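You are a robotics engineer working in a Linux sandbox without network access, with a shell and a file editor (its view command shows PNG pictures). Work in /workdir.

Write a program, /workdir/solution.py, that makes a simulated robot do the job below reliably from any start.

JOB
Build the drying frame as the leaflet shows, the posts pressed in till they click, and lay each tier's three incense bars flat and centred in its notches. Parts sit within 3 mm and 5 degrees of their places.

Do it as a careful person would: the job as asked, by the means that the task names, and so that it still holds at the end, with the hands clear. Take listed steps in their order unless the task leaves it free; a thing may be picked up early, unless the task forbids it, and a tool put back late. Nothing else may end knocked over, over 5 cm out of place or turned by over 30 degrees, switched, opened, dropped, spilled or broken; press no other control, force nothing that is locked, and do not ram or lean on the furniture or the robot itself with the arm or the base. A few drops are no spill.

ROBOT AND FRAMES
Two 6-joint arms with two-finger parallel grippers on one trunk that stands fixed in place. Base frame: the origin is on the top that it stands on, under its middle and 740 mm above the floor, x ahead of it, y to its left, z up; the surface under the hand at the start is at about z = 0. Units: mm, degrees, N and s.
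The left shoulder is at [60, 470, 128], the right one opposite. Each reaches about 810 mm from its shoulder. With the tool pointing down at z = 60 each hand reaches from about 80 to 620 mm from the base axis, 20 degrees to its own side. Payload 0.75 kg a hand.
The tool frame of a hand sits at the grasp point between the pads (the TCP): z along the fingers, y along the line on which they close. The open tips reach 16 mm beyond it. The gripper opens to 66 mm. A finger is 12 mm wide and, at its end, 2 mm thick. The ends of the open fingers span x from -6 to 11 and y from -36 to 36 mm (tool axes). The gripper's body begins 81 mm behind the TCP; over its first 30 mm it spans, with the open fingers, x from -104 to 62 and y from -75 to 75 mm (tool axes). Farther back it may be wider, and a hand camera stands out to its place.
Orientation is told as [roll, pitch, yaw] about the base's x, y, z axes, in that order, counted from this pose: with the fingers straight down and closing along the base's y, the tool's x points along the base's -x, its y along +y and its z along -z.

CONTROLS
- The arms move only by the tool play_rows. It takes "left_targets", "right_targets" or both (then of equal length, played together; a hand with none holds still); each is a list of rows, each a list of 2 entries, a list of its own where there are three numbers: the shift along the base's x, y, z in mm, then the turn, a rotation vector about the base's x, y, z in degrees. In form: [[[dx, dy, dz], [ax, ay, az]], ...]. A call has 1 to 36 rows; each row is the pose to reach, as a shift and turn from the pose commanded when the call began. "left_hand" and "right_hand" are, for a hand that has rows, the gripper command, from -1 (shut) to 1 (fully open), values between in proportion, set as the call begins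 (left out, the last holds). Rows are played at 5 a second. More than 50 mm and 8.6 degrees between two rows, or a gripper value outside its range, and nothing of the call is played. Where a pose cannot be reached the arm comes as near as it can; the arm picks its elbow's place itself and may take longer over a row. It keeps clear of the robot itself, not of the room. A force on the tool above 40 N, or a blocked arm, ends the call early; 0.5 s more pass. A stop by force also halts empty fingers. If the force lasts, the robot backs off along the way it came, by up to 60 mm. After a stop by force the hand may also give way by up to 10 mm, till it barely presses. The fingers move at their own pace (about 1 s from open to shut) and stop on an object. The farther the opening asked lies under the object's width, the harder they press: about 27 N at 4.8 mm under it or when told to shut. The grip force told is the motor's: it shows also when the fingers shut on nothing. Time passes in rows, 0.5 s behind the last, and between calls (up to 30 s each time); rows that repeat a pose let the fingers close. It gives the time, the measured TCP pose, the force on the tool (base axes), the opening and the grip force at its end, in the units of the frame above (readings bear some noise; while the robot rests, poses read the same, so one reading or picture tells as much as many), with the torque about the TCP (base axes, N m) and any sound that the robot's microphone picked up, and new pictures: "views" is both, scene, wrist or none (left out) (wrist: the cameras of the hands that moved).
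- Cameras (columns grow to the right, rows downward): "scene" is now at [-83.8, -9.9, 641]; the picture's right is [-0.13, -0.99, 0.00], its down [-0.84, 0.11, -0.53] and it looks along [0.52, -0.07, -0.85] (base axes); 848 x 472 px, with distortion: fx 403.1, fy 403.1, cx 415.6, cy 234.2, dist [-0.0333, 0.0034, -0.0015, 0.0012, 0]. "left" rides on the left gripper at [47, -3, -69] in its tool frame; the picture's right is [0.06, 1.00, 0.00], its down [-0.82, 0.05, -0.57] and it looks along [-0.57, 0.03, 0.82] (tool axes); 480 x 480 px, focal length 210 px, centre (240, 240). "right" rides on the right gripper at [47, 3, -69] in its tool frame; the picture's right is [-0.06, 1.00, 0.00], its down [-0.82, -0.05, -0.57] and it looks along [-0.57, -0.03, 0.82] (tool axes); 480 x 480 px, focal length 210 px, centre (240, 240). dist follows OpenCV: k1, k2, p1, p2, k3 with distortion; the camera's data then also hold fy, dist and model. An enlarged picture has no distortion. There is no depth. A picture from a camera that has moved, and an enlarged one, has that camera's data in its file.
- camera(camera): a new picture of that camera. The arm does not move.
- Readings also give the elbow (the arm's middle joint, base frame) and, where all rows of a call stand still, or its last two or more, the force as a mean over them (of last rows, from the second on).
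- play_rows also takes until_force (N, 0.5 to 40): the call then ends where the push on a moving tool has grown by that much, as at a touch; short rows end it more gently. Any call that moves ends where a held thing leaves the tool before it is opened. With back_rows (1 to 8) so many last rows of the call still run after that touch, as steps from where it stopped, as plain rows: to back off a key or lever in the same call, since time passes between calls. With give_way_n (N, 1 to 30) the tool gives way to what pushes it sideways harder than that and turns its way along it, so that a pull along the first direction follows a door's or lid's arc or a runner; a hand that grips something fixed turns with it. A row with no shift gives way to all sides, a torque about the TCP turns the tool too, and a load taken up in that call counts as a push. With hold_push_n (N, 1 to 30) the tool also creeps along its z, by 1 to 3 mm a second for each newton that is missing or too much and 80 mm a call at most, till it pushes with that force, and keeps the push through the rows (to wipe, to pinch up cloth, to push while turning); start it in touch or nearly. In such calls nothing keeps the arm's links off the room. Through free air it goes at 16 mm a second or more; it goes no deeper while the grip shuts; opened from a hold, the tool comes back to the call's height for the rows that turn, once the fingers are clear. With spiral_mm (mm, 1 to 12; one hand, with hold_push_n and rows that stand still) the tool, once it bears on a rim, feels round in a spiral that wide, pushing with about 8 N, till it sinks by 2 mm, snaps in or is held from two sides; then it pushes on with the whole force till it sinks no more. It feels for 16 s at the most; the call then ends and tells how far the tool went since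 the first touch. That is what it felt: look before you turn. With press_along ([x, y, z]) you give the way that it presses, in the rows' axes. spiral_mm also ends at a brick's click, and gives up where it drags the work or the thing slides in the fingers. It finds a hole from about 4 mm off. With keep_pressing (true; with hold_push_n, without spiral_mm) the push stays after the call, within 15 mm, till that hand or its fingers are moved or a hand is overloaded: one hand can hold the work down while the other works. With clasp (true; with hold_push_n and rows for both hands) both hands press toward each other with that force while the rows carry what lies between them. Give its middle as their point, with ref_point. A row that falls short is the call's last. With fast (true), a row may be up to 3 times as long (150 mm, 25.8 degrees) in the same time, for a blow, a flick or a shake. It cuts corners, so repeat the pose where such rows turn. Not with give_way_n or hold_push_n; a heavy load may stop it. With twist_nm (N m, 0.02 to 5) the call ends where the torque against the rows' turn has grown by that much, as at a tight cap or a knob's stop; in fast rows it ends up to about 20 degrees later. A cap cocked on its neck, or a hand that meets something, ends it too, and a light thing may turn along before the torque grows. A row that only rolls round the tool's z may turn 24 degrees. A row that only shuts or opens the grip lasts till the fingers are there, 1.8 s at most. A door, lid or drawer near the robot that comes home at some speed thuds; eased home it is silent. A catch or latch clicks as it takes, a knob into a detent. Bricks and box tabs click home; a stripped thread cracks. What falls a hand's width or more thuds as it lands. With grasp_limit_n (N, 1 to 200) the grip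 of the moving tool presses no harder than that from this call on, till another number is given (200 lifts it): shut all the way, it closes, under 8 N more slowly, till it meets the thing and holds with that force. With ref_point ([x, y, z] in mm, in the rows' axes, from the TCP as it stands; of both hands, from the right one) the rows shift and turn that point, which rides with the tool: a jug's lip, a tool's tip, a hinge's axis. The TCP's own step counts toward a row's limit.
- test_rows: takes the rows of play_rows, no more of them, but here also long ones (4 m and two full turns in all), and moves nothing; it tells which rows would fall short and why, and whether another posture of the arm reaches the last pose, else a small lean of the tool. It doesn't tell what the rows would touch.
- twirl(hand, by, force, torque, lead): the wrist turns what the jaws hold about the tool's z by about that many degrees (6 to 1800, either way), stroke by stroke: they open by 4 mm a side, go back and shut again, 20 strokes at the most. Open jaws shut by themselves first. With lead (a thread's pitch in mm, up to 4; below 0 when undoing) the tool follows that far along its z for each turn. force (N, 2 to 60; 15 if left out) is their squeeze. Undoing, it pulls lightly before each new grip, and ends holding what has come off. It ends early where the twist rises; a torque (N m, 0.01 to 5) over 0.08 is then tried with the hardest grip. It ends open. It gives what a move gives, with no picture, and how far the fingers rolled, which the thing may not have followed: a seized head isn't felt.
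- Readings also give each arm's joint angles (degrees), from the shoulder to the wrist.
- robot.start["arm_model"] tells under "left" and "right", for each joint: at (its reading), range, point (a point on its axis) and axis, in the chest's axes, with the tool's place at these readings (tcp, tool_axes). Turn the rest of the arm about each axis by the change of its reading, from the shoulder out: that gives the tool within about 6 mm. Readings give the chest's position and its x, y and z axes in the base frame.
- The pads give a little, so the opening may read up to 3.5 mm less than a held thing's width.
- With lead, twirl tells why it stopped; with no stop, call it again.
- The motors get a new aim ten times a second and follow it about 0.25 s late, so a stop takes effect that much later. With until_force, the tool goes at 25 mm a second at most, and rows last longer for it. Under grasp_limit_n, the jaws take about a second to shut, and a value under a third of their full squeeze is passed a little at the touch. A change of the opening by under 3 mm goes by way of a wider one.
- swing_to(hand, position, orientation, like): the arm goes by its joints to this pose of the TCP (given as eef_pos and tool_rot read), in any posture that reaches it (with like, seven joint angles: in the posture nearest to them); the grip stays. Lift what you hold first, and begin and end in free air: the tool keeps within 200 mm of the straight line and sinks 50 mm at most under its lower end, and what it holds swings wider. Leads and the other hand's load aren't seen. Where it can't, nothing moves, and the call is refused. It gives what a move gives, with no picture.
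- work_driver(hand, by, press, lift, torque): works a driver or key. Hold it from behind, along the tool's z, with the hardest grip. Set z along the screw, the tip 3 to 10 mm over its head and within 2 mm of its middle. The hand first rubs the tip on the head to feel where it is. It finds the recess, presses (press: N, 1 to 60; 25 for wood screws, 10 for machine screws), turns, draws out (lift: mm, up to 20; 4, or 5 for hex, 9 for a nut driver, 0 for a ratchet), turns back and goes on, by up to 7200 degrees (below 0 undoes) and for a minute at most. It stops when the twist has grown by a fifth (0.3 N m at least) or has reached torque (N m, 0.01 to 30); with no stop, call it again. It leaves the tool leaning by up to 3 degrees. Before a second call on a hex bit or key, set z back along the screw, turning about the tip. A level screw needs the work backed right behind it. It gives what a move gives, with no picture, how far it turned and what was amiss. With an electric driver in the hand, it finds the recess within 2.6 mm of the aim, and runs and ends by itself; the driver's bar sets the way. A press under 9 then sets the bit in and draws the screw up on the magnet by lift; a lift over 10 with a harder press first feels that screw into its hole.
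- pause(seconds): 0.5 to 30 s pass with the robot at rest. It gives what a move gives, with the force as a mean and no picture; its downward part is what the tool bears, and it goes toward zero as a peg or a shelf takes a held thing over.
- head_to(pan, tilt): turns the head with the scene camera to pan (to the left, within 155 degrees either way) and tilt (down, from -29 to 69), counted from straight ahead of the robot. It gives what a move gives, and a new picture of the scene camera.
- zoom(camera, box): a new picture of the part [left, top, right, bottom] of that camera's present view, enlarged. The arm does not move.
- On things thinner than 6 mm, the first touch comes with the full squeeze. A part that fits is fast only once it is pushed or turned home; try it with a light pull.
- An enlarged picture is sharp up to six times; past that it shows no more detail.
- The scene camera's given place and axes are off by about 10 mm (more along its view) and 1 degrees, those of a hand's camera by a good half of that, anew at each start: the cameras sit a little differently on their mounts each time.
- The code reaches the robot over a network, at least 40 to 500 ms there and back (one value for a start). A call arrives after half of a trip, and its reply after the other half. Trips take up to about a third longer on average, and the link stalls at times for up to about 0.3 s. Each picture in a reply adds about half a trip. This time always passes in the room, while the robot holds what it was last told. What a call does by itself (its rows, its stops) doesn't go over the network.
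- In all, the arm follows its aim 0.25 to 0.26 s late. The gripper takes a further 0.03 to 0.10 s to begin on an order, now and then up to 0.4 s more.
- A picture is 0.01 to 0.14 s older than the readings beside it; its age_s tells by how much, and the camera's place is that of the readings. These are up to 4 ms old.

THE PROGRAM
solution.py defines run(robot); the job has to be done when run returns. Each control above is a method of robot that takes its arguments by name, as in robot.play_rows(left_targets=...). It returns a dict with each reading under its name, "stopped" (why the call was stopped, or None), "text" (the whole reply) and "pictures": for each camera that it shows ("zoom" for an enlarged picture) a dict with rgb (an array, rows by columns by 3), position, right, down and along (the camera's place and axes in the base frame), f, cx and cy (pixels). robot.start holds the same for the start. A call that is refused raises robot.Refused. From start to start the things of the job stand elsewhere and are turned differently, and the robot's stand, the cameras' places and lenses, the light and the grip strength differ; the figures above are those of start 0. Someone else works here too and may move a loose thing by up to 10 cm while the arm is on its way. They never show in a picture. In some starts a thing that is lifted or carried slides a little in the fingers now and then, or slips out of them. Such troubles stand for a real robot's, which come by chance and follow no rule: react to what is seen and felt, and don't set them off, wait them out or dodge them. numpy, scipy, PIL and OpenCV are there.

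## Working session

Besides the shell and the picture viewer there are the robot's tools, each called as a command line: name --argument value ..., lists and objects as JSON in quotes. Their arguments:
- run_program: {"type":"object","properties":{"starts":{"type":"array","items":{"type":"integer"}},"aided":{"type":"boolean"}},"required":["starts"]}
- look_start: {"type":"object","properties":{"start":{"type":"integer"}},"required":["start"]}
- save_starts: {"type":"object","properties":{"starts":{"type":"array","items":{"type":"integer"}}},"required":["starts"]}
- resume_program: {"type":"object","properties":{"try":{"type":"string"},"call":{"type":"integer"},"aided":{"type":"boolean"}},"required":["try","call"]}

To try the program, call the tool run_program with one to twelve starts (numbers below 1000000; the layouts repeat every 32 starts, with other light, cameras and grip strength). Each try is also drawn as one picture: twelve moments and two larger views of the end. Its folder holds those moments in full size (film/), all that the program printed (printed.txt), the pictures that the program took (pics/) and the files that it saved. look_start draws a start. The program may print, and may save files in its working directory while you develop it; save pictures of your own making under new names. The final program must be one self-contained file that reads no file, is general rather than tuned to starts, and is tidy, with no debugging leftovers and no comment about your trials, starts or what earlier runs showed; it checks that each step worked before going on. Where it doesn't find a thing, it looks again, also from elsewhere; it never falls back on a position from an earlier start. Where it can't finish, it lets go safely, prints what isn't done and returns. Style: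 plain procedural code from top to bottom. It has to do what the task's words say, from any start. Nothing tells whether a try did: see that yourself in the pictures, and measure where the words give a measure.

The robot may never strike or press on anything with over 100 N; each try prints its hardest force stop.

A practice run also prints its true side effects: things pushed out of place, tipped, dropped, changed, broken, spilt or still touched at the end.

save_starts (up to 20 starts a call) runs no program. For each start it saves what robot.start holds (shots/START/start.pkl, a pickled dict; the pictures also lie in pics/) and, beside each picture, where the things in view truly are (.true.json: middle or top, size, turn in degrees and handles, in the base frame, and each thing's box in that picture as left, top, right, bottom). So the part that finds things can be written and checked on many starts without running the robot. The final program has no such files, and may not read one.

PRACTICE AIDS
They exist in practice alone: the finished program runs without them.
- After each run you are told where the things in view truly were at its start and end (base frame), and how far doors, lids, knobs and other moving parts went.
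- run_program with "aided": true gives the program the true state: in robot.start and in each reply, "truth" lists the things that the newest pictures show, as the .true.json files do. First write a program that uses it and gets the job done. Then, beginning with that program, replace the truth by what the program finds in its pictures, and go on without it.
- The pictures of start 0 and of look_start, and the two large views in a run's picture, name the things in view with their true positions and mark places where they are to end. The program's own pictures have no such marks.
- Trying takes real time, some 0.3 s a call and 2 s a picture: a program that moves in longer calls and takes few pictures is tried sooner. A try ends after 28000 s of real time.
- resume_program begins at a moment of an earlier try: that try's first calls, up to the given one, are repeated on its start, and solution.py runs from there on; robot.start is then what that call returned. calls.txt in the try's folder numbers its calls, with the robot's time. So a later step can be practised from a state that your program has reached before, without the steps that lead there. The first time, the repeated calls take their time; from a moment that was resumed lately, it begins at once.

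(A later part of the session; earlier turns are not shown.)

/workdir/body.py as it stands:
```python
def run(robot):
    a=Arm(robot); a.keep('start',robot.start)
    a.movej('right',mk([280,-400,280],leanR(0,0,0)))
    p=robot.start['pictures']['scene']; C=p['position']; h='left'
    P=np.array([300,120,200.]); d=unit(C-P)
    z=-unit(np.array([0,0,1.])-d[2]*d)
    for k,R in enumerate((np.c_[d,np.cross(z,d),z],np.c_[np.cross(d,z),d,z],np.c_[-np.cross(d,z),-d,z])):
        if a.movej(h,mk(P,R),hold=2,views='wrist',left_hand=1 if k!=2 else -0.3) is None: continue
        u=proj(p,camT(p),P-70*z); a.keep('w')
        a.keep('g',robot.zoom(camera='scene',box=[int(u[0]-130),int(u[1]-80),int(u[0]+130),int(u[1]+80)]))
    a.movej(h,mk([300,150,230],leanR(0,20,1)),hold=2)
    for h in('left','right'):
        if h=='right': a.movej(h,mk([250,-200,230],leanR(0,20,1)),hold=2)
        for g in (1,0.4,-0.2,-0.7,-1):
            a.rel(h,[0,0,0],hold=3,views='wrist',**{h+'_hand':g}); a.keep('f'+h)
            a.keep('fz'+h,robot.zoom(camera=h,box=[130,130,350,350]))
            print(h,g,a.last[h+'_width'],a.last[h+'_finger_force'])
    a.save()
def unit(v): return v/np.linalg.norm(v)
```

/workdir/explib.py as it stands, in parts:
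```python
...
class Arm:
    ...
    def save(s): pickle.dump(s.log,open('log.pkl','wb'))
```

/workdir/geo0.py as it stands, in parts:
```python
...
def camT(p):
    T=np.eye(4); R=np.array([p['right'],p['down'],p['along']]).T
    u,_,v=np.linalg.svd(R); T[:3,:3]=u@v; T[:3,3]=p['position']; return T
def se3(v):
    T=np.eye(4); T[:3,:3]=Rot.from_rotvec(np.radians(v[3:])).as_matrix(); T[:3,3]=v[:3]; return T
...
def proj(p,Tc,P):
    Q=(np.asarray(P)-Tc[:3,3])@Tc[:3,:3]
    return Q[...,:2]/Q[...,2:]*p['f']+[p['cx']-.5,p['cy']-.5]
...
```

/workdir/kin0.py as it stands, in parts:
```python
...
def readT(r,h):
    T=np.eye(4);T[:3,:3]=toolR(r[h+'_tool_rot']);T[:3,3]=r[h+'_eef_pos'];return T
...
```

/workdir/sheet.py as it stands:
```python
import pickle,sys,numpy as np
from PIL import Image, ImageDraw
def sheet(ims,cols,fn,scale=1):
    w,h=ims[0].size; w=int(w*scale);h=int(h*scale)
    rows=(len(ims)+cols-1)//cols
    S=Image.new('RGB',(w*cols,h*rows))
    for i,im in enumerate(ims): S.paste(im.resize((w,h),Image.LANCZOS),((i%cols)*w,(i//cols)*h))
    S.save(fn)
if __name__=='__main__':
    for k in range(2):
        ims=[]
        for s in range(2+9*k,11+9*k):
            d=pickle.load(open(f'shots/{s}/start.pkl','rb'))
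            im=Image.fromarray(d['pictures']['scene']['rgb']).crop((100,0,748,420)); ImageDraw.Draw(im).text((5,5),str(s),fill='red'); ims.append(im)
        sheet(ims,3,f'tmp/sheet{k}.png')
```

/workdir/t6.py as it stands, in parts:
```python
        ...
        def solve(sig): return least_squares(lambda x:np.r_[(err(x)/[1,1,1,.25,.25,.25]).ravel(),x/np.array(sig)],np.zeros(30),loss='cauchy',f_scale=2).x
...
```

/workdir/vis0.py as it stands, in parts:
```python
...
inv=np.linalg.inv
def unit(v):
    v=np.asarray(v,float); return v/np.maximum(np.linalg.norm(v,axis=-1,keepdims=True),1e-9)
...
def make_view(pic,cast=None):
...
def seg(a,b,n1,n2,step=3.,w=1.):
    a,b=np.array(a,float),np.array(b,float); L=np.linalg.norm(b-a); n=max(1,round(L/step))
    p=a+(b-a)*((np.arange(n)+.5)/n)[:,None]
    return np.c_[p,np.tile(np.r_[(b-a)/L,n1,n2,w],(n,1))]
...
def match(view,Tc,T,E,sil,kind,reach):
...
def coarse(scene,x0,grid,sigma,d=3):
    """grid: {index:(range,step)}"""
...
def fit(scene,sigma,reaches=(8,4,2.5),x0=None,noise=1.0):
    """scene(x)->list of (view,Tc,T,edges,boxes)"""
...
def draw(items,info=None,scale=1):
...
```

View /workdir/tmp/a.png

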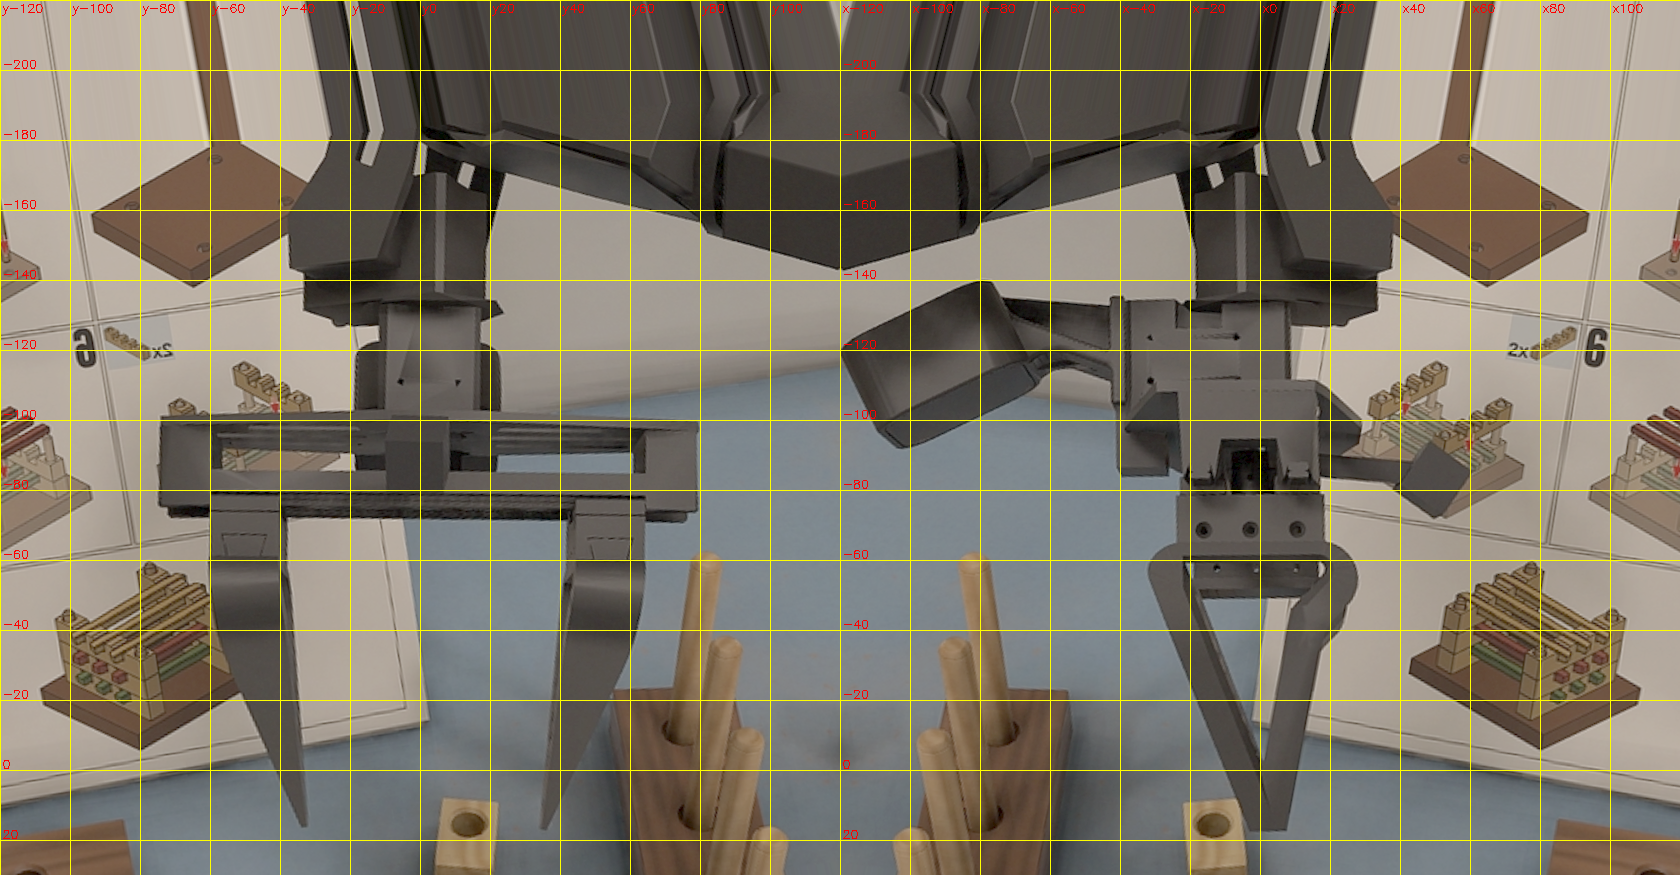

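```bash
cd /workdir; python3 - <<'E'
from vis0 import *
from sheet import *
L=pickle.load(open('runs/007_start7/log.pkl','rb'))
ims=[Image.fromarray((255*(e[1]['pictures']['zoom']['rgb']/255.)**.6).astype(np.uint8)) for e in L if e[0].startswith('fz')]
sheet([ims[0],ims[2],ims[6],ims[8]],4,'tmp/a.png')
for e in L:
    if e[0] in('fleft','fright'):
        h=e[0][1:]; print(np.round((inv(readT(e[1],h))@camT(e[1]['pictures'][h]))[:3].T.ravel(),3))
E
```

```text
[ 5.8000e-02  9.9800e-01  1.0000e-03 -8.1700e-01  4.8000e-02 -5.7500e-01
 -5.7400e-01  3.3000e-02  8.1800e-01  4.6434e+01 -2.4900e+00 -6.7984e+01]
[ 5.8000e-02  9.9800e-01 -0.0000e+00 -8.1600e-01  4.7000e-02 -5.7500e-01
 -5.7400e-01  3.4000e-02  8.1800e-01  4.6457e+01 -2.5260e+00 -6.7934e+01]
[ 5.9000e-02  9.9800e-01  0.0000e+00 -8.1700e-01  4.9000e-02 -5.7500e-01
 -5.7400e-01  3.4000e-02  8.1800e-01  4.6481e+01 -2.4620e+00 -6.7888e+01]
[ 5.8000e-02  9.9800e-01 -0.0000e+00 -8.1600e-01  4.7000e-02 -5.7600e-01
 -5.7500e-01  3.3000e-02  8.1800e-01  4.6553e+01 -2.4260e+00 -6.7904e+01]
[ 5.8000e-02  9.9800e-01 -0.0000e+00 -8.1600e-01  4.7000e-02 -5.7600e-01
 -5.7500e-01  3.3000e-02  8.1800e-01  4.6612e+01 -2.2270e+00 -6.7955e+01]
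[-6.2000e-02  9.9800e-01  0.0000e+00 -8.1600e-01 -5.0000e-02 -5.7500e-01
 -5.7400e-01 -3.6000e-02  8.1800e-01  4.8267e+01  3.6670e+00 -6.7609e+01]
[-6.1000e-02  9.9800e-01  1.0000e-03 -8.1700e-01 -4.9000e-02 -5.7500e-01
 -5.7400e-01 -3.6000e-02  8.1800e-01  4.8206e+01  3.3680e+00 -6.7740e+01]
[-6.1000e-02  9.9800e-01  1.0000e-03 -8.1700e-01 -4.9000e-02 -5.7500e-01
 -5.7400e-01 -3.6000e-02  8.1800e-01  4.8043e+01  3.2600e+00 -6.7575e+01]
[-6.2000e-02  9.9800e-01  0.0000e+00 -8.1700e-01 -5.0000e-02 -5.7500e-01
 -5.7400e-01 -3.6000e-02  8.1800e-01  4.8073e+01  3.2020e+00 -6.7671e+01]
[-6.1000e-02  9.9800e-01 -0.0000e+00 -8.1700e-01 -5.0000e-02 -5.7500e-01
 -5.7400e-01 -3.5000e-02  8.1800e-01  4.8073e+01  3.2020e+00 -6.7671e+01]
```

View /workdir/tmp/a.png

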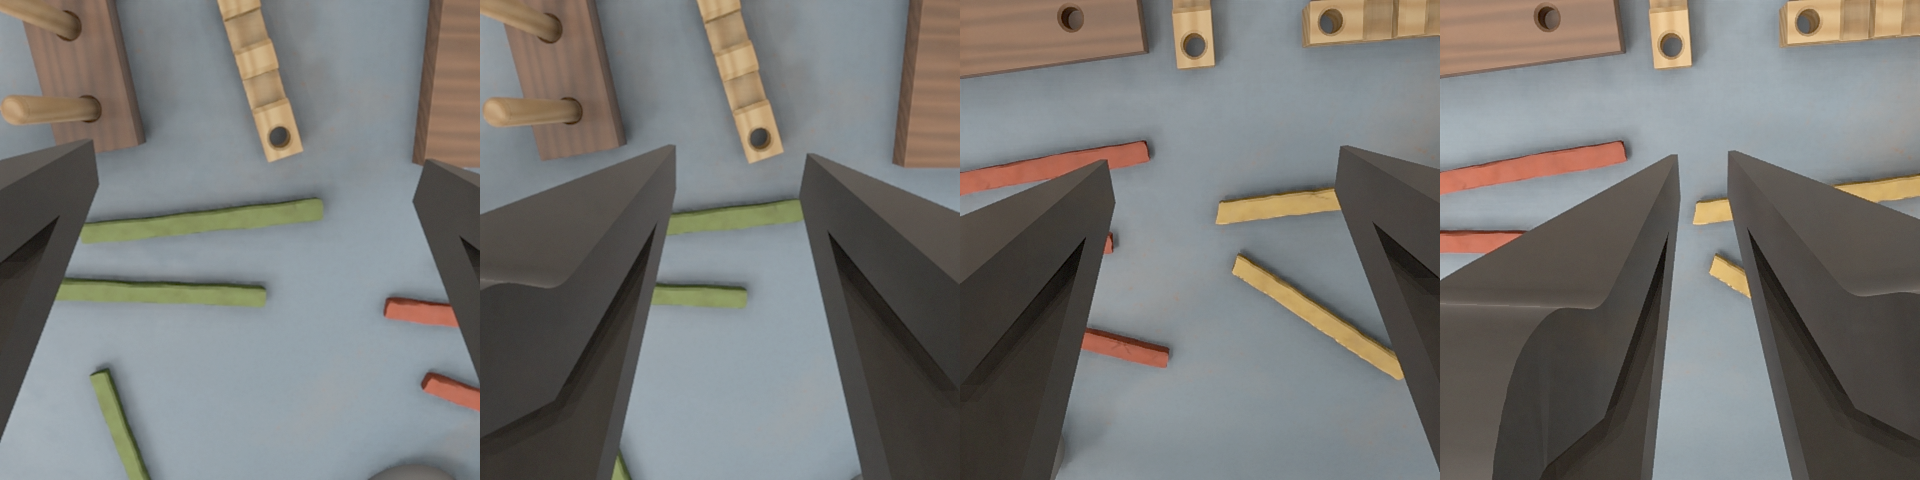

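```bash
cd /workdir; cat > t9.py <<'E'
from vis0 import *
from sheet import *
np.set_printoptions(precision=2,suppress=True,linewidth=170)
def mount(h):
    s=1 if h=='right' else -1
    M=np.eye(4); M[:3,:3]=(Rot.from_euler('z',3.45*s,degrees=True)*Rot.from_euler('y',-35.1,degrees=True)).as_matrix()@[[0,-1,0],[1,0,0],[0,0,1]]; M[:3,3]=[47,2.8*s,-67.8]; return M
print(mount('left'))
def fe(g,w):
    xa,xb,t,xc,yc,xd,yd,y0,zt=g; out=[]
    for s in(-1,1):
        P=np.array([[xd,yd,-10],[xa,t,zt],[xa,y0,zt],[xb,y0,zt],[xc,yc,-30]])+[0,w/2,0]; P[:,1]*=s
        for a,b,n,nn in zip(P,P[1:],(14,1,6,20),([1,s*.5,.5],[1,0,.5],[0,-s,0],[-.3,-s,0])):
            e=seg(a,b,unit(nn),unit(nn),np.linalg.norm(b-a)/n); out.append(e)
    return np.vstack(out)
import vis0
def vis(view,Tc,T,E,boxes=()): return E,np.ones(len(E),bool)
vis0.visible=vis
def view(p):
    v=make_view(p); v['dark']=cv2.GaussianBlur((p['rgb'].max(-1)<75).astype(np.float32),(0,0),.8); return v
cams={}
for s in range(20):
    st=pickle.load(open(f'shots/{s}/start.pkl','rb'))
    for h in('left','right'): cams[s,h]=[(view(st['pictures'][h]),st[h+'_width'])]
for s in (0,3,7):
    for e in pickle.load(open(f'runs/006_start{s}/log.pkl','rb'))[::3]:
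        if e[0].startswith('cal'): h=e[0][3:]; cams[s,h].append((view(e[1]['pictures'][h]),e[2][h+'_width'])) if e[2][h+'_width']>8 else 0
for e in pickle.load(open('runs/007_start7/log.pkl','rb')):
    if e[0].startswith('fz') and e[2][e[0][2:]+'_width']>5: cams[7,e[0][2:]].append((view(e[1]['pictures']['zoom']),e[2][e[0][2:]+'_width']))
g=np.array([9,-2,1.5,-21,0,15,10,0,16.]); g0=g.copy(); I=np.eye(4); sg=np.array([3,3,3,.4,.4,.4]); X={}
for k,c in cams.items():
    sc=lambda x:[(v,mount(k[1])@se3(x),I,fe(g,w),'dark',()) for v,w in c[:1]]
    X[k],info=fit(sc,sg,(6,4,3),coarse(sc,np.zeros(6),{0:(10,1),1:(10,1),2:(10,2)},sg))
keys=list(cams)
for reach in (4,3,2,2):
    M={k:[match(v,mount(k[1])@se3(X[k]),I,fe(g,w),np.ones(82,bool),'dark',reach*v['f']/210) for v,w in cams[k]] for k in keys}
    def one(k,x,g): return np.r_[np.concatenate([((proj(v,mount(k[1])@se3(x),fe(g,w)[:,:3])-m[0])*m[1]).sum(1)*np.sqrt(m[2])*2 for (v,w),m in zip(cams[k],M[k])]),x/sg]
    for it in range(3):
        n=len(g); H=np.zeros((n+6*len(keys),)*2); b=np.zeros(len(H)); rr=[]
        for i,k in enumerate(keys):
            r=one(k,X[k],g); J=np.array([(one(k,X[k],g+1e-3*e)-r)*1e3 for e in np.eye(n)]+[(one(k,X[k]+1e-3*e,g)-r)*1e3 for e in np.eye(6)]).T
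            w=1/(1+r**2); w[-6:]=1; ix=np.r_[:n,n+6*i:n+6*i+6]; H[np.ix_(ix,ix)]+=J.T@(J*w[:,None]); b[ix]+=J.T@(w*r); rr.append(np.median(np.abs(r))/2)
        pr=1/np.array([3,3,2,5,2,5,5,2,.3])**2; H[:n,:n]+=np.diag(pr); b[:n]+=pr*(g-g0)
        d=-np.linalg.solve(H,b); g=g+d[:n]
        for i,k in enumerate(keys): X[k]=X[k]+d[n+6*i:n+6*i+6]
    print(g,np.sqrt(np.diag(inv(H))[:n]),np.median(rr))
A=np.array(list(X.values())); print(A.mean(0),A.std(0))
for s in (0,3,7):
    for h in('right','left'): print(s,h,X[s,h])
v,w=cams[7,'left'][-2]; Image.fromarray(draw([(v,mount('left')@se3(X[7,'left']),I,fe(g,w),'dark',())],scale=1.5)[0]).save('tmp/a.png')
E
time python3 t9.py
```

```text
[[  0.06  -0.82  -0.57  47.  ]
 [  1.     0.05   0.03  -2.8 ]
 [  0.    -0.58   0.82 -67.8 ]
 [  0.     0.     0.     1.  ]]
[  8.    -0.69   1.57 -24.72   1.42  13.34  12.36   0.    15.79] [0.47 0.47 0.05 0.6  0.13 0.47 0.14 0.02 0.25] 0.10257159404200224
[  7.91  -0.65   1.53 -26.14   2.54  13.06  12.99  -0.03  15.8 ] [0.47 0.47 0.06 0.62 0.13 0.47 0.17 0.02 0.25] 0.07599298428666723
[  7.87  -0.76   1.53 -27.11   3.28  13.    13.1   -0.03  15.84] [0.47 0.47 0.06 0.63 0.15 0.47 0.18 0.02 0.25] 0.05861245240087529
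[  7.84  -0.85   1.54 -28.65   4.27  12.96  13.13  -0.04  15.87] [0.47 0.47 0.06 0.62 0.14 0.47 0.18 0.02 0.25] 0.0651645634442418
[ 0.14 -0.17  0.15 -0.01 -0.   -0.05] [2.83 3.24 4.19 0.27 0.17 0.3 ]
0 right [-2.14 -4.16  2.95  0.93  0.18 -0.15]
0 left [ 4.5   1.72 -0.38 -0.12 -0.3  -0.57]
3 right [ 3.81  2.3  -4.82 -0.43 -0.37 -0.05]
3 left [ 0.4   3.58  1.21 -0.3   0.12 -0.19]
7 right [-4.92  1.41  1.02  0.14  0.01  0.01]
7 left [-3.96  1.41  0.86 -0.3   0.07 -0.07]
real	0m44.670s
user	0m41.119s
sys	0m1.335s
```

View /workdir/tmp/a.png

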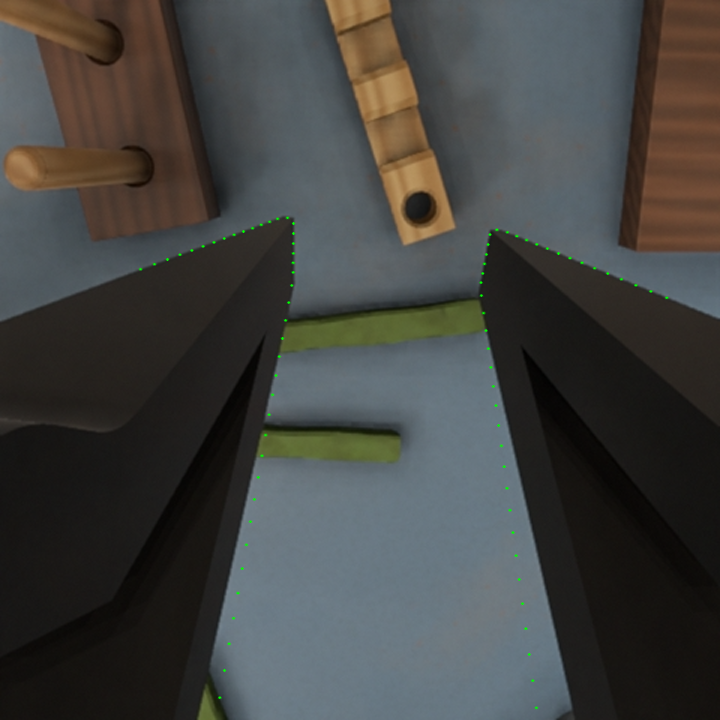

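```bash
cd /workdir; ls; ls runs; cat mk.sh; cat geo0.py kin0.py explib.py
```

```text
body.py
explib.py
geo0.py
kin0.py
mk.sh
pics
runs
sheet.py
shots
solution.py
start0
t1.py
t2.py
t3.py
t4.py
t5.py
t6.py
t7.py
t8.py
t9.py
tmp
vis0.py
002_start1
003_start0
004_start0
005_start0
006_start0
006_start3
006_start7
007_start7
mkexp () 
{ 
    ( cat geo0.py;
    grep -v '^from geo0' kin0.py;
    cat explib.py body.py ) > solution.py
}
mkexp
import numpy as np, cv2, pickle
from scipy.optimize import least_squares
from scipy.spatial.transform import Rotation as Rot
def camT(p):
    T=np.eye(4); R=np.array([p['right'],p['down'],p['along']]).T
    u,_,v=np.linalg.svd(R); T[:3,:3]=u@v; T[:3,3]=p['position']; return T
def se3(v):
    T=np.eye(4); T[:3,:3]=Rot.from_rotvec(np.radians(v[3:])).as_matrix(); T[:3,3]=v[:3]; return T
def planar(x,y,a,z=0): return se3(np.array([x,y,z,0,0,a],float))
def tf(T,P): return np.asarray(P)@T[:3,:3].T+T[:3,3]
def proj(p,Tc,P):
    Q=(np.asarray(P)-Tc[:3,3])@Tc[:3,:3]
    return Q[...,:2]/Q[...,2:]*p['f']+[p['cx']-.5,p['cy']-.5]
def back(p,Tc,uv,z):
    uv=np.atleast_2d(uv)
    d=np.c_[(uv-[p['cx']-.5,p['cy']-.5])/p['f'],np.ones(len(uv))]@Tc[:3,:3].T
    return Tc[:3,3]+d*((z-Tc[2,3])/d[:,2:])
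from geo0 import *
R0=np.diag([-1.,1,-1])
def toolR(rpy): return Rot.from_euler('xyz',rpy,degrees=True).as_matrix()@R0
def readT(r,h):
    T=np.eye(4);T[:3,:3]=toolR(r[h+'_tool_rot']);T[:3,3]=r[h+'_eef_pos'];return T
J6=[0,1,3,4,5,6]
class Kin:
    def __init__(s,start,h):
        m=start['arm_model'][h]
        s.at=np.array(m['at'])[J6]; s.rng=np.array(m['range'])[J6]
        s.pt=np.array(m['point'])[J6]+[0,0,128]; s.ax=np.array(m['axis'])[J6]; s.ax/=np.linalg.norm(s.ax,axis=1)[:,None]
        s.T0=np.eye(4); u,_,v=np.linalg.svd(np.array(m['tool_axes']).T); s.T0[:3,:3]=u@v; s.T0[:3,3]=np.array(m['tcp'])+[0,0,128]
    def chain(s,q):
        Rs=Rot.from_rotvec(s.ax*np.radians(q-s.at)[:,None]).as_matrix()
        G=np.eye(4);P=[];A=[]
        for j in range(6):
            P.append(tf(G,s.pt[j]));A.append(G[:3,:3]@s.ax[j])
            E=np.eye(4);E[:3,:3]=Rs[j];E[:3,3]=s.pt[j]-Rs[j]@s.pt[j];G=G@E
        return G@s.T0,np.array(P),np.array(A)
    def fk(s,q): return s.chain(q)[0]
    def ik(s,T,q,n=30):
        q=np.array(q,float)
        for i in range(n):
            C,P,A=s.chain(q)
            e=np.r_[T[:3,3]-C[:3,3],200*Rot.from_matrix(T[:3,:3]@C[:3,:3].T).as_rotvec()]
            if np.abs(e).max()<1e-3:break
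            J=np.c_[np.cross(A,C[:3,3]-P),200*A].T
            d=np.degrees(np.linalg.solve(J.T@J+np.eye(6)*4,J.T@e))
            q+=d/max(1,np.abs(d).max()/20)
        return q,np.linalg.norm(e)
def leanR(az,lean,flip):
    """tool leaning toward azimuth az; closing axis horizontal"""
    return Rot.from_euler('z',az,degrees=True).as_matrix()@Rot.from_euler('y',-lean,degrees=True).as_matrix()@Rot.from_euler('z',180*flip,degrees=True).as_matrix()@R0
def mk(p,R):
    T=np.eye(4);T[:3,:3]=R;T[:3,3]=p;return T
class Arm:
    def __init__(s,robot):
        s.r=robot; s.last=robot.start; s.log=[]
        s.K={h:Kin(robot.start,h) for h in('left','right')}
        s.cmd={h:mk(readT(robot.start,h)[:3,3],R0) for h in s.K}
        s.qc={h:s.K[h].at.copy() for h in s.K}
    def rows(s,h,Ts,**kw):
        for i in range(0,len(Ts),36):
            C=s.cmd[h]; part=Ts[i:i+36]
            rows=[[list(map(float,T[:3,3]-C[:3,3])),list(map(float,Rot.from_matrix(T[:3,:3]@C[:3,:3].T).as_rotvec(degrees=True)))] for T in part]
            s.last=s.r.play_rows(**{h+'_targets':rows},**kw); s.cmd[h]=part[-1]
        for T in Ts: s.qc[h]=s.K[h].ik(T,s.qc[h])[0]
        if s.last['stopped']: print('STOP',s.last['stopped'])
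        return s.last
    def seed(s,h,T):
        K=s.K[h]; best=None
        sh=K.pt[1]; w=T[:3,3]-200*T[:3,2]-sh; a=np.degrees(np.arctan2(w[1],w[0]))*K.ax[0][2]
        for q6 in (-120,0,120):
            q,e=K.ik(T,[a,20,70,0,70,q6],60); q[5]=(q[5]+180)%360-180
            c=e+100*np.any((q<K.rng[:,0])|(q>K.rng[:,1]))+abs(q[3])/1000
            if best is None or c<best[0]: best=(c,q)
        return best
    def movej(s,h,T,hold=1,**kw):
        K=s.K[h]; c,q=s.seed(h,T)
        if c>1: print('unreach',c,q); return None
        q0=s.qc[h]; n=1
        while True:
            Ts=[K.fk(q0+(q-q0)*i/n) for i in range(n+1)]
            if all(np.linalg.norm(a[:3,3]-b[:3,3])<40 and Rot.from_matrix(a[:3,:3]@b[:3,:3].T).magnitude()<np.radians(8) for a,b in zip(Ts,Ts[1:])):break
            n+=1
        return s.rows(h,Ts[1:]+[T]*hold,**kw)
    def line(s,h,T,step=35,hold=0,**kw):
        C=s.cmd[h]; d=T[:3,3]-C[:3,3]; w=Rot.from_matrix(T[:3,:3]@C[:3,:3].T).as_rotvec()
        n=int(max(1,np.ceil(np.linalg.norm(d)/step),np.ceil(np.degrees(np.linalg.norm(w))/8)))
        return s.rows(h,[mk(C[:3,3]+d*i/n,Rot.from_rotvec(w*i/n).as_matrix()@C[:3,:3]) for i in range(1,n+1)]+[T]*hold,**kw)
    def rel(s,h,d,**kw): return s.line(h,mk(s.cmd[h][:3,3]+d,s.cmd[h][:3,:3]),**kw)
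    def keep(s,tag,r=None):
        r=r or s.last
        s.log.append((tag,dict(r),{k:v for k,v in s.last.items() if k!='pictures'},{h:s.cmd[h].copy() for h in s.K},{h:s.qc[h].copy() for h in s.K})); return r
    def show(s,h,tag=''):
        T=readT(s.last,h);C=s.cmd[h]
        q=s.K[h].ik(T,np.array(s.last[h+'_joint angles'])[J6])[0]
        with np.printoptions(precision=2,suppress=True,linewidth=200):
            print(tag,s.last['time_s'],C[:3,3],'err',T[:3,3]-C[:3,3],'q',q,'dq',q-s.qc[h],s.last[h+'_force'])
    def save(s): pickle.dump(s.log,open('log.pkl','wb'))
```

```bash
cd /workdir; cat vis0.py; cat t3.py; cat t5.py
```

```text
from kin0 import *
inv=np.linalg.inv
def unit(v):
    v=np.asarray(v,float); return v/np.maximum(np.linalg.norm(v,axis=-1,keepdims=True),1e-9)
HUES={'table':(110,180),'green':(-140,-90),'yellow':(-90,-68.5),'wood':(-68.5,-52),'brown':(-52,-29),'red':(-29,5)}
KINDS=['other']+list(HUES)+['dark']
def make_view(pic,cast=None):
    rgb=pic['rgb'].astype(np.float32)
    lg=np.log(cv2.GaussianBlur(rgb,(0,0),0.8)+4)
    a,b=lg[...,0]-lg[...,1],lg[...,2]-lg[...,1]
    if cast is None:
        blue=(b-a>0.22)&(lg[...,1]>3.7)
        cast=np.array([np.median(a[blue])+0.2,np.median(b[blue])-0.12]) if blue.sum()>500 else np.zeros(2)
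    a,b=a-cast[0],b-cast[1]
    hue,sat=np.degrees(np.arctan2(b,a)),np.hypot(a,b)
    lab=np.zeros(a.shape,np.uint8)
    for k,(lo,hi) in HUES.items(): lab[(hue>=lo)&(hue<hi)&(sat>(0.08 if k=='table' else 0.2))]=KINDS.index(k)
    lab[(lg.mean(-1)<4.05)&(sat<0.17)]=KINDS.index('dark')
    s=cv2.GaussianBlur(rgb,(0,0),0.6); m=s.mean(-1)
    feat=np.dstack([0.6*m,1.5*(s[...,0]-s[...,1]),1.5*(s[...,2]-s[...,1])])
    return dict(rgb=pic['rgb'],feat=feat,lab=lab,f=pic['f'],cx=pic['cx'],cy=pic['cy'],T=camT(pic),cast=cast)
def seg(a,b,n1,n2,step=3.,w=1.):
    a,b=np.array(a,float),np.array(b,float); L=np.linalg.norm(b-a); n=max(1,round(L/step))
    p=a+(b-a)*((np.arange(n)+.5)/n)[:,None]
    return np.c_[p,np.tile(np.r_[(b-a)/L,n1,n2,w],(n,1))]
def prism(prof,hw,step=3.):
    """outline of a profile (x,z), counter-clockwise, drawn out to +-hw along y"""
    prof=np.array(prof,float); d=unit(np.roll(prof,-1,0)-prof); nr=np.c_[d[:,1],0*d[:,0],-d[:,0]]; out=[]
    for i,(x,z) in enumerate(prof):
        x2,z2=prof[(i+1)%len(prof)]
        if np.hypot(x2-x,z2-z)>step*.9:
            for s in(-1,1): out.append(seg([x,s*hw,z],[x2,s*hw,z2],nr[i],[0,s,0],step))
        if d[i-1,0]*d[i,1]-d[i-1,1]*d[i,0]>0: out.append(seg([x,-hw,z],[x,hw,z],nr[i-1],nr[i],step))
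    return np.vstack(out)
def block(l,w,h,step=3.): return prism([(-l/2,0),(l/2,0),(l/2,h),(-l/2,h)],w/2,step)
def ring(x,y,z,r,n1,n2,n=20,w=1.):
    a=(np.arange(n)+.5)*2*np.pi/n; c,s=np.cos(a),np.sin(a); o=np.ones(n)
    return np.c_[x+r*c,y+r*s,z*o,-s,c,0*o,n1[0]*c,n1[0]*s,n1[1]*o,n2[0]*c,n2[0]*s,n2[1]*o,w*o]
def base_edges(hx=63,hy=60,r=6.17,dz=1.7):
    return np.vstack([prism([(-86,3),(86,3),(86,24),(-86,24)],100,4)]+[ring(a*hx,b*hy,24-dz,r,(-.7,.7),(-.7,.7)) for a in(-1,1) for b in(-1,1)])
def own_map(view,kind):
    if kind not in view:
        ks={'wood':['wood','yellow'],'yellow':['wood','yellow']}.get(kind,[kind])
        view[kind]=cv2.GaussianBlur(np.isin(view['lab'],[KINDS.index(k) for k in ks]).astype(np.float32),(0,0),0.8)
    return view[kind]
def visible(view,Tc,T,E,boxes=()):
    P=tf(T,E[:,:3]); d=Tc[:3,3]-P; u=unit(d)@T[:3,:3]
    f1,f2=(u*E[:,6:9]).sum(1),(u*E[:,9:12]).sum(1)
    ok=(np.maximum(f1,f2)>0.03)&(-d@Tc[:3,2]>15)
    uv=proj(view,Tc,P); h,wd=view['lab'].shape
    ok&=(uv>3).all(1)&(uv<[wd-4,h-4]).all(1)
    for B,half in boxes:
        o=(P-B[:3,3])@B[:3,:3]; r=d@B[:3,:3]; r[np.abs(r)<1e-9]=1e-9
        t1,t2=(-half-o)/r,(half-o)/r
        lo,hi=np.minimum(t1,t2).max(1),np.maximum(t1,t2).min(1)
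        ok&=~((lo<hi)&(hi>0)&(lo<1))
    return E[ok],(np.minimum(f1,f2)<0.03)[ok]
def frame(view,Tc,T,E):
    P=tf(T,E[:,:3]); uv=proj(view,Tc,P); t=unit(proj(view,Tc,P+0.2*E[:,3:6]@T[:3,:3].T)-uv); n=t[:,::-1]*[1,-1]
    out=proj(view,Tc,P+0.2*(E[:,6:9]+E[:,9:12])@T[:3,:3].T)-uv
    return uv,t,n*np.where((out*n).sum(1)<0,-1,1)[:,None]
def samp(img,g): return cv2.remap(img,g.astype(np.float32),None,cv2.INTER_LINEAR,borderMode=cv2.BORDER_REPLICATE)
def match(view,Tc,T,E,sil,kind,reach):
    uv,t,n=frame(view,Tc,T,E)
    s=np.arange(-reach-1.5,reach+1.51,0.5)
    g=uv[:,None]+n[:,None]*s[:,None]
    prof=sum(samp(view['feat'],g+t[:,None]*k) for k in(-1.2,0,1.2))/3
    G=np.linalg.norm(prof[:,4:]-prof[:,:-4],axis=2); s=s[2:-2]; g=g[:,3:-3]
    own=own_map(view,kind); a,b=samp(own,g-3*n[:,None]),samp(own,g+3*n[:,None])
    like=np.where(sil[:,None],(0.1+0.9*a)*(1-0.6*b),0.05+0.45*a*b)
    peak=(G[:,1:-1]>=G[:,:-2])&(G[:,1:-1]>G[:,2:])
    k=np.argmax(peak*like*np.sqrt(G[:,1:-1])*np.exp(-.5*(s[1:-1]/reach)**2),1)+1; i=np.arange(len(E))
    a,b,c=G[i,k-1],G[i,k],G[i,k+1]
    off=s[k]+0.25*np.clip((a-c)/np.minimum(a-2*b+c,-1e-6),-1,1)
    w=peak[i,k-1]*np.clip((b-3)/12,0,1)*like[i,k-1]*E[:,12]
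    return uv+n*off[:,None],n,w
def coarse(scene,x0,grid,sigma,d=3):
    """grid: {index:(range,step)}"""
    x0=np.array(x0,float); idx=list(grid)
    D=np.array(np.meshgrid(*[np.arange(-r,r+1e-6,s) for r,s in grid.values()])).reshape(len(idx),-1).T
    score=-0.5*(((x0[idx]+D)/np.array(sigma)[idx])**2).sum(1)
    moved=[scene(x0+1e-2*np.eye(len(x0))[i]) for i in idx]
    for k,(view,Tc,T,E,kind,boxes) in enumerate(scene(x0)):
        E,sil=visible(view,Tc,T,E,boxes); E=E[sil]; E=E[::max(1,len(E)//100)]
        if not len(E): continue
        uv,t,n=frame(view,Tc,T,E)
        J=np.array([(proj(view,m[k][1],tf(m[k][2],E[:,:3]))-uv)*100 for m in moved])
        g=uv+np.tensordot(D,J,1); own=cv2.GaussianBlur(own_map(view,kind),(0,0),d/2)
        score+=(samp(own,g-d*n)-samp(own,g+d*n)).sum(1)
    x0[idx]+=D[np.argmax(score)]
    return x0
def fit(scene,sigma,reaches=(8,4,2.5),x0=None,noise=1.0):
    """scene(x)->list of (view,Tc,T,edges,boxes)"""
    sigma=np.array(sigma,float); x=np.zeros(len(sigma)) if x0 is None else np.array(x0,float)
    for reach in reaches:
        M=[]
        for view,Tc,T,E,kind,boxes in scene(x):
            E,sil=visible(view,Tc,T,E,boxes); w=np.where(sil,1,.5)*E[:,12]
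            if len(E): uv,n,q=match(view,Tc,T,E,sil,kind,reach); M.append((E[:,:3],uv,n,q,w))
            else: M.append((E[:,:3],np.zeros((0,2)),np.zeros((0,2)),w,w))
        def res(x): return np.concatenate([((proj(s[0],s[1],tf(s[2],m[0]))-m[1])*m[2]).sum(1) for s,m in zip(scene(x),M)])
        W=np.concatenate([m[3] for m in M]); r=res(x)
        J=np.array([(res(x+1e-3*e)-r)*1e3 for e in np.eye(len(x))]).T
        d=np.zeros(len(x))
        for c in reach*np.array([1,.6,.4,.3,.25,.25]):
            w=W/(1+((r+J@d)/c)**2)**2/max(noise,reach/2)**2
            H=J.T@(J*w[:,None])+np.diag(sigma**-2)
            d=-np.linalg.solve(H,J.T@(w*r)+x/sigma**2)
        x=x+d
    r=res(x); k=np.cumsum([len(m[0]) for m in M])[:-1]
    good=[((np.abs(a)<1.2)*m[3]).sum()/max(m[4].sum(),1) for a,m in zip(np.split(r,k),M)]
    return x,dict(good=good,n=[len(m[0]) for m in M],sd=np.sqrt(np.diag(inv(H))),M=M,r=np.split(r,k),H=H)
def draw(items,info=None,scale=1):
    ims={}
    for i,(view,Tc,T,E,kind,boxes) in enumerate(items):
        if id(view) not in ims: ims[id(view)]=cv2.resize(view['rgb'],None,fx=scale,fy=scale,interpolation=cv2.INTER_CUBIC)
        im=ims[id(view)]
        P=info['M'][i][0] if info else visible(view,Tc,T,E,boxes)[0][:,:3]
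        for j,u in enumerate((proj(view,Tc,tf(T,P))+.5)*scale-.5):
            c=(0,255,0) if not info or (abs(info['r'][i][j])<1.2 and info['M'][i][3][j]>.1) else (255,0,255)
            cv2.circle(im,(int(u[0]*8),int(u[1]*8)),6,c,-1,cv2.LINE_AA,3)
    return list(ims.values())
from t2 import *
L=pickle.load(open('runs/004_start0/log.pkl','rb'))
print([(i,e[0],list(e[1]['pictures'])) for i,e in enumerate(L)])
vb=make_view(L[1][1]['pictures']['zoom']); B=planar(423,-32,6)
sc=lambda x:[(vb,vb['T']@se3(x),B,base_edges(),'brown',())]; sg=[30]*3+[3]*3
x,info=fit(sc,sg,(10,8,5,3,2),coarse(sc,np.zeros(6),{2:(30,10),3:(2,.15),4:(2,.15)},sg,5)); Tc=vb['T']@se3(x); print(x,info['good'])
def railprof(p,nw,nd,cx,cz):
    pr=[(-74,0),(74,0),(74,28)]
    for c in (p,0,-p): pr+=[(c+nw+cx,28),(c+nw,28-cz),(c+nw,28-nd),(c-nw,28-nd),(c-nw,28-cz),(c-nw-cx,28)]
    return pr+[(-74,28)]
def fixed_prism(prof,hw):
    prof=np.array(prof,float); d=unit(np.roll(prof,-1,0)-prof); nr=np.c_[d[:,1],0*d[:,0],-d[:,0]]; out=[]
    for i,(x,z) in enumerate(prof):
        x2,z2=prof[(i+1)%len(prof)]; l=np.hypot(x2-x,z2-z); n=40 if i==0 else 6
        for s in(-1,1): out.append(seg([x,s*hw,z],[x2,s*hw,z2],nr[i],[0,s,0],l/n))
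        out.append(seg([x,-hw,z],[x,hw,z],nr[i-1],nr[i],hw/5))
    return np.vstack(out)
def mk(g):
    return np.vstack([fixed_prism(railprof(*g[:5]),g[9])]+[ring(a*g[5],0,28-g[7],g[6],(-.7,.7),(-.7,.7),30) for a in(-1,1)]+[ring(a*g[5],0,28,g[8],(0,1),(0,1),30) for a in(-1,1)])
def boxes(g):
    p,nw,nd,cx,cz=g[:5]; e=.3
    return [(planar(0,0,0,(28-nd)/2),np.array([74,11,(28-nd)/2])-e)]+[(planar(s*p/2,0,0,13.5),np.array([p/2-nw-cx/2,11,13.5])-e) for s in(-1,1)]+[(planar(s*(74+p+nw+cx/2)/2,0,0,13.5),np.array([(74-p-nw-cx/2)/2,11,13.5])-e) for s in(-1,1)]
g0=[33,9,12,2,3,63,6.6,1.3,7.9,11]
views=[];T0=[]
for i,R in ((3,(401,122,-10)),(3,(467,212,-1)),(4,(448,-185,9)),(4,(391,-238,1)),(4,(409,-308,0))):
    v=make_view(L[i][1]['pictures']['zoom']); v['T']=Tc; T=planar(*R)
    sc=lambda x:[(v,v['T'],T@se3(x),mk(g0),'wood',[(T@se3(x)@b,h) for b,h in boxes(g0)])]; sg=[10,10,2,1,1,3]
    x,info=fit(sc,sg,(5,3),coarse(sc,np.zeros(6),{0:(10,1),1:(10,1),5:(3,1)},sg)); print(x,info['good']); views.append(v);T0.append(T@se3(x))
for i,R in ((11,(391,-238,1)),(11,(448,-185,9)),(12,(391,-238,1)),(12,(448,-185,9))):
    v=make_view(list(L[i][1]['pictures'].values())[0]); T=planar(*R)
    if i==11:
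        sc=lambda x:[(v,v['T']@se3(x),planar(*R),mk(g0),'wood',[(planar(*R)@b,h) for b,h in boxes(g0)]) for R in ((391,-238,1),(448,-185,9),(409,-308,0))]; sg=[10,10,10,5,5,5]
        x,info=fit(sc,sg,(8,5,3,2),coarse(sc,np.zeros(6),{2:(15,5),3:(8,1),4:(8,1),5:(6,1.5)},sg)); print(x,info['good']); Th=v['T']@se3(x)
    v['T']=Th; views.append(v);T0.append(T)
x,it=geofit(views,T0,'wood',mk,g0,[3,3,3,2,2,2,2,2,2,1],[10,10,5,1,1,3],(5,4,3,2,2,1.5),boxes)
ims=draw(it,scale=2); sheet([Image.fromarray(ims[7][:640]),Image.fromarray(ims[3][:640+200,600:1560][200:])],2,'tmp/a.png')
from vis0 import *
np.set_printoptions(precision=2,suppress=True,linewidth=170)
out=pickle.load(open('tmp/cal.pkl','rb'))
def log6(T): return np.r_[T[:3,3],Rot.from_matrix(T[:3,:3]).as_rotvec(degrees=True)]
def grav(K,q):
    T,P,A=K.chain(q)
    pts=[(P[1]+P[2])/2,(P[2]+P[4])/2,T[:3,3]-100*T[:3,2]-15*T[:3,0]]; m=[0.8,0.9,0.75]; first=[1,3,5]
    return np.array([sum(mm*np.cross(p-P[j],[0,0,-9.81e-3])@A[j] for p,mm,f in zip(pts,m,first) if f>=j) for j in range(6)])
for s in out:
    st=pickle.load(open(f'shots/{s}/start.pkl','rb'))
    for h in('right','left'):
        K=Kin(st,h); D=[d for d in out[s] if d[0]==h and d[4]>0.6]
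        Q=[K.ik(readT(d[1],h),np.array(d[1][h+'_joint angles'])[J6])[0] for d in D]; G=[grav(K,q) for q in Q]
        Ms=[inv(readT(d[1],h))@d[2] for d in D]; M=Ms[0].copy(); M[:3,3]=np.mean([m[:3,3] for m in Ms],0)
        if s==0: print('mount',M[:3,3],np.std([m[:3,3] for m in Ms],0))
        W=[np.linalg.cholesky(d[5]).T for d in D]
        for name,sig in (('off',[3]*6+[1e-3]*6+[5]*3+[1]*3+[1e-3]*6+[1,1,1e-3,1e-3,1e-3,1]),('off+grav',[3]*6+[2]*6+[5]*3+[1]*3+[1e-3]*6+[1,1,1e-3,1e-3,1e-3,1]),('all',[3]*6+[2]*6+[5]*3+[1]*3+[3]*6+[5,5,5,2,2,2])):
            sig=np.array(sig)
            def pred(x,i): return se3(x[24:30])@K.fk(Q[i]+x[:6]+x[6:12]*G[i]+x[18:24]*Q[i]/100)@M@se3(x[12:18])
            def err(x): return np.array([log6(inv(D[i][3])@pred(x,i)) for i in range(len(D))])
            r=least_squares(lambda x:np.r_[(err(x)/[1,1,1,.25,.25,.25]).ravel(),x/sig],np.zeros(30),loss='soft_l1')
            print(s,h,name,len(D),'rms',np.sqrt((err(r.x)**2).mean(0)),'off',r.x[:6],'g',r.x[6:12] if name!='off' else '')
            if name=='all': print('       mount',r.x[12:18],'gain',r.x[18:24],'world',r.x[24:])
```

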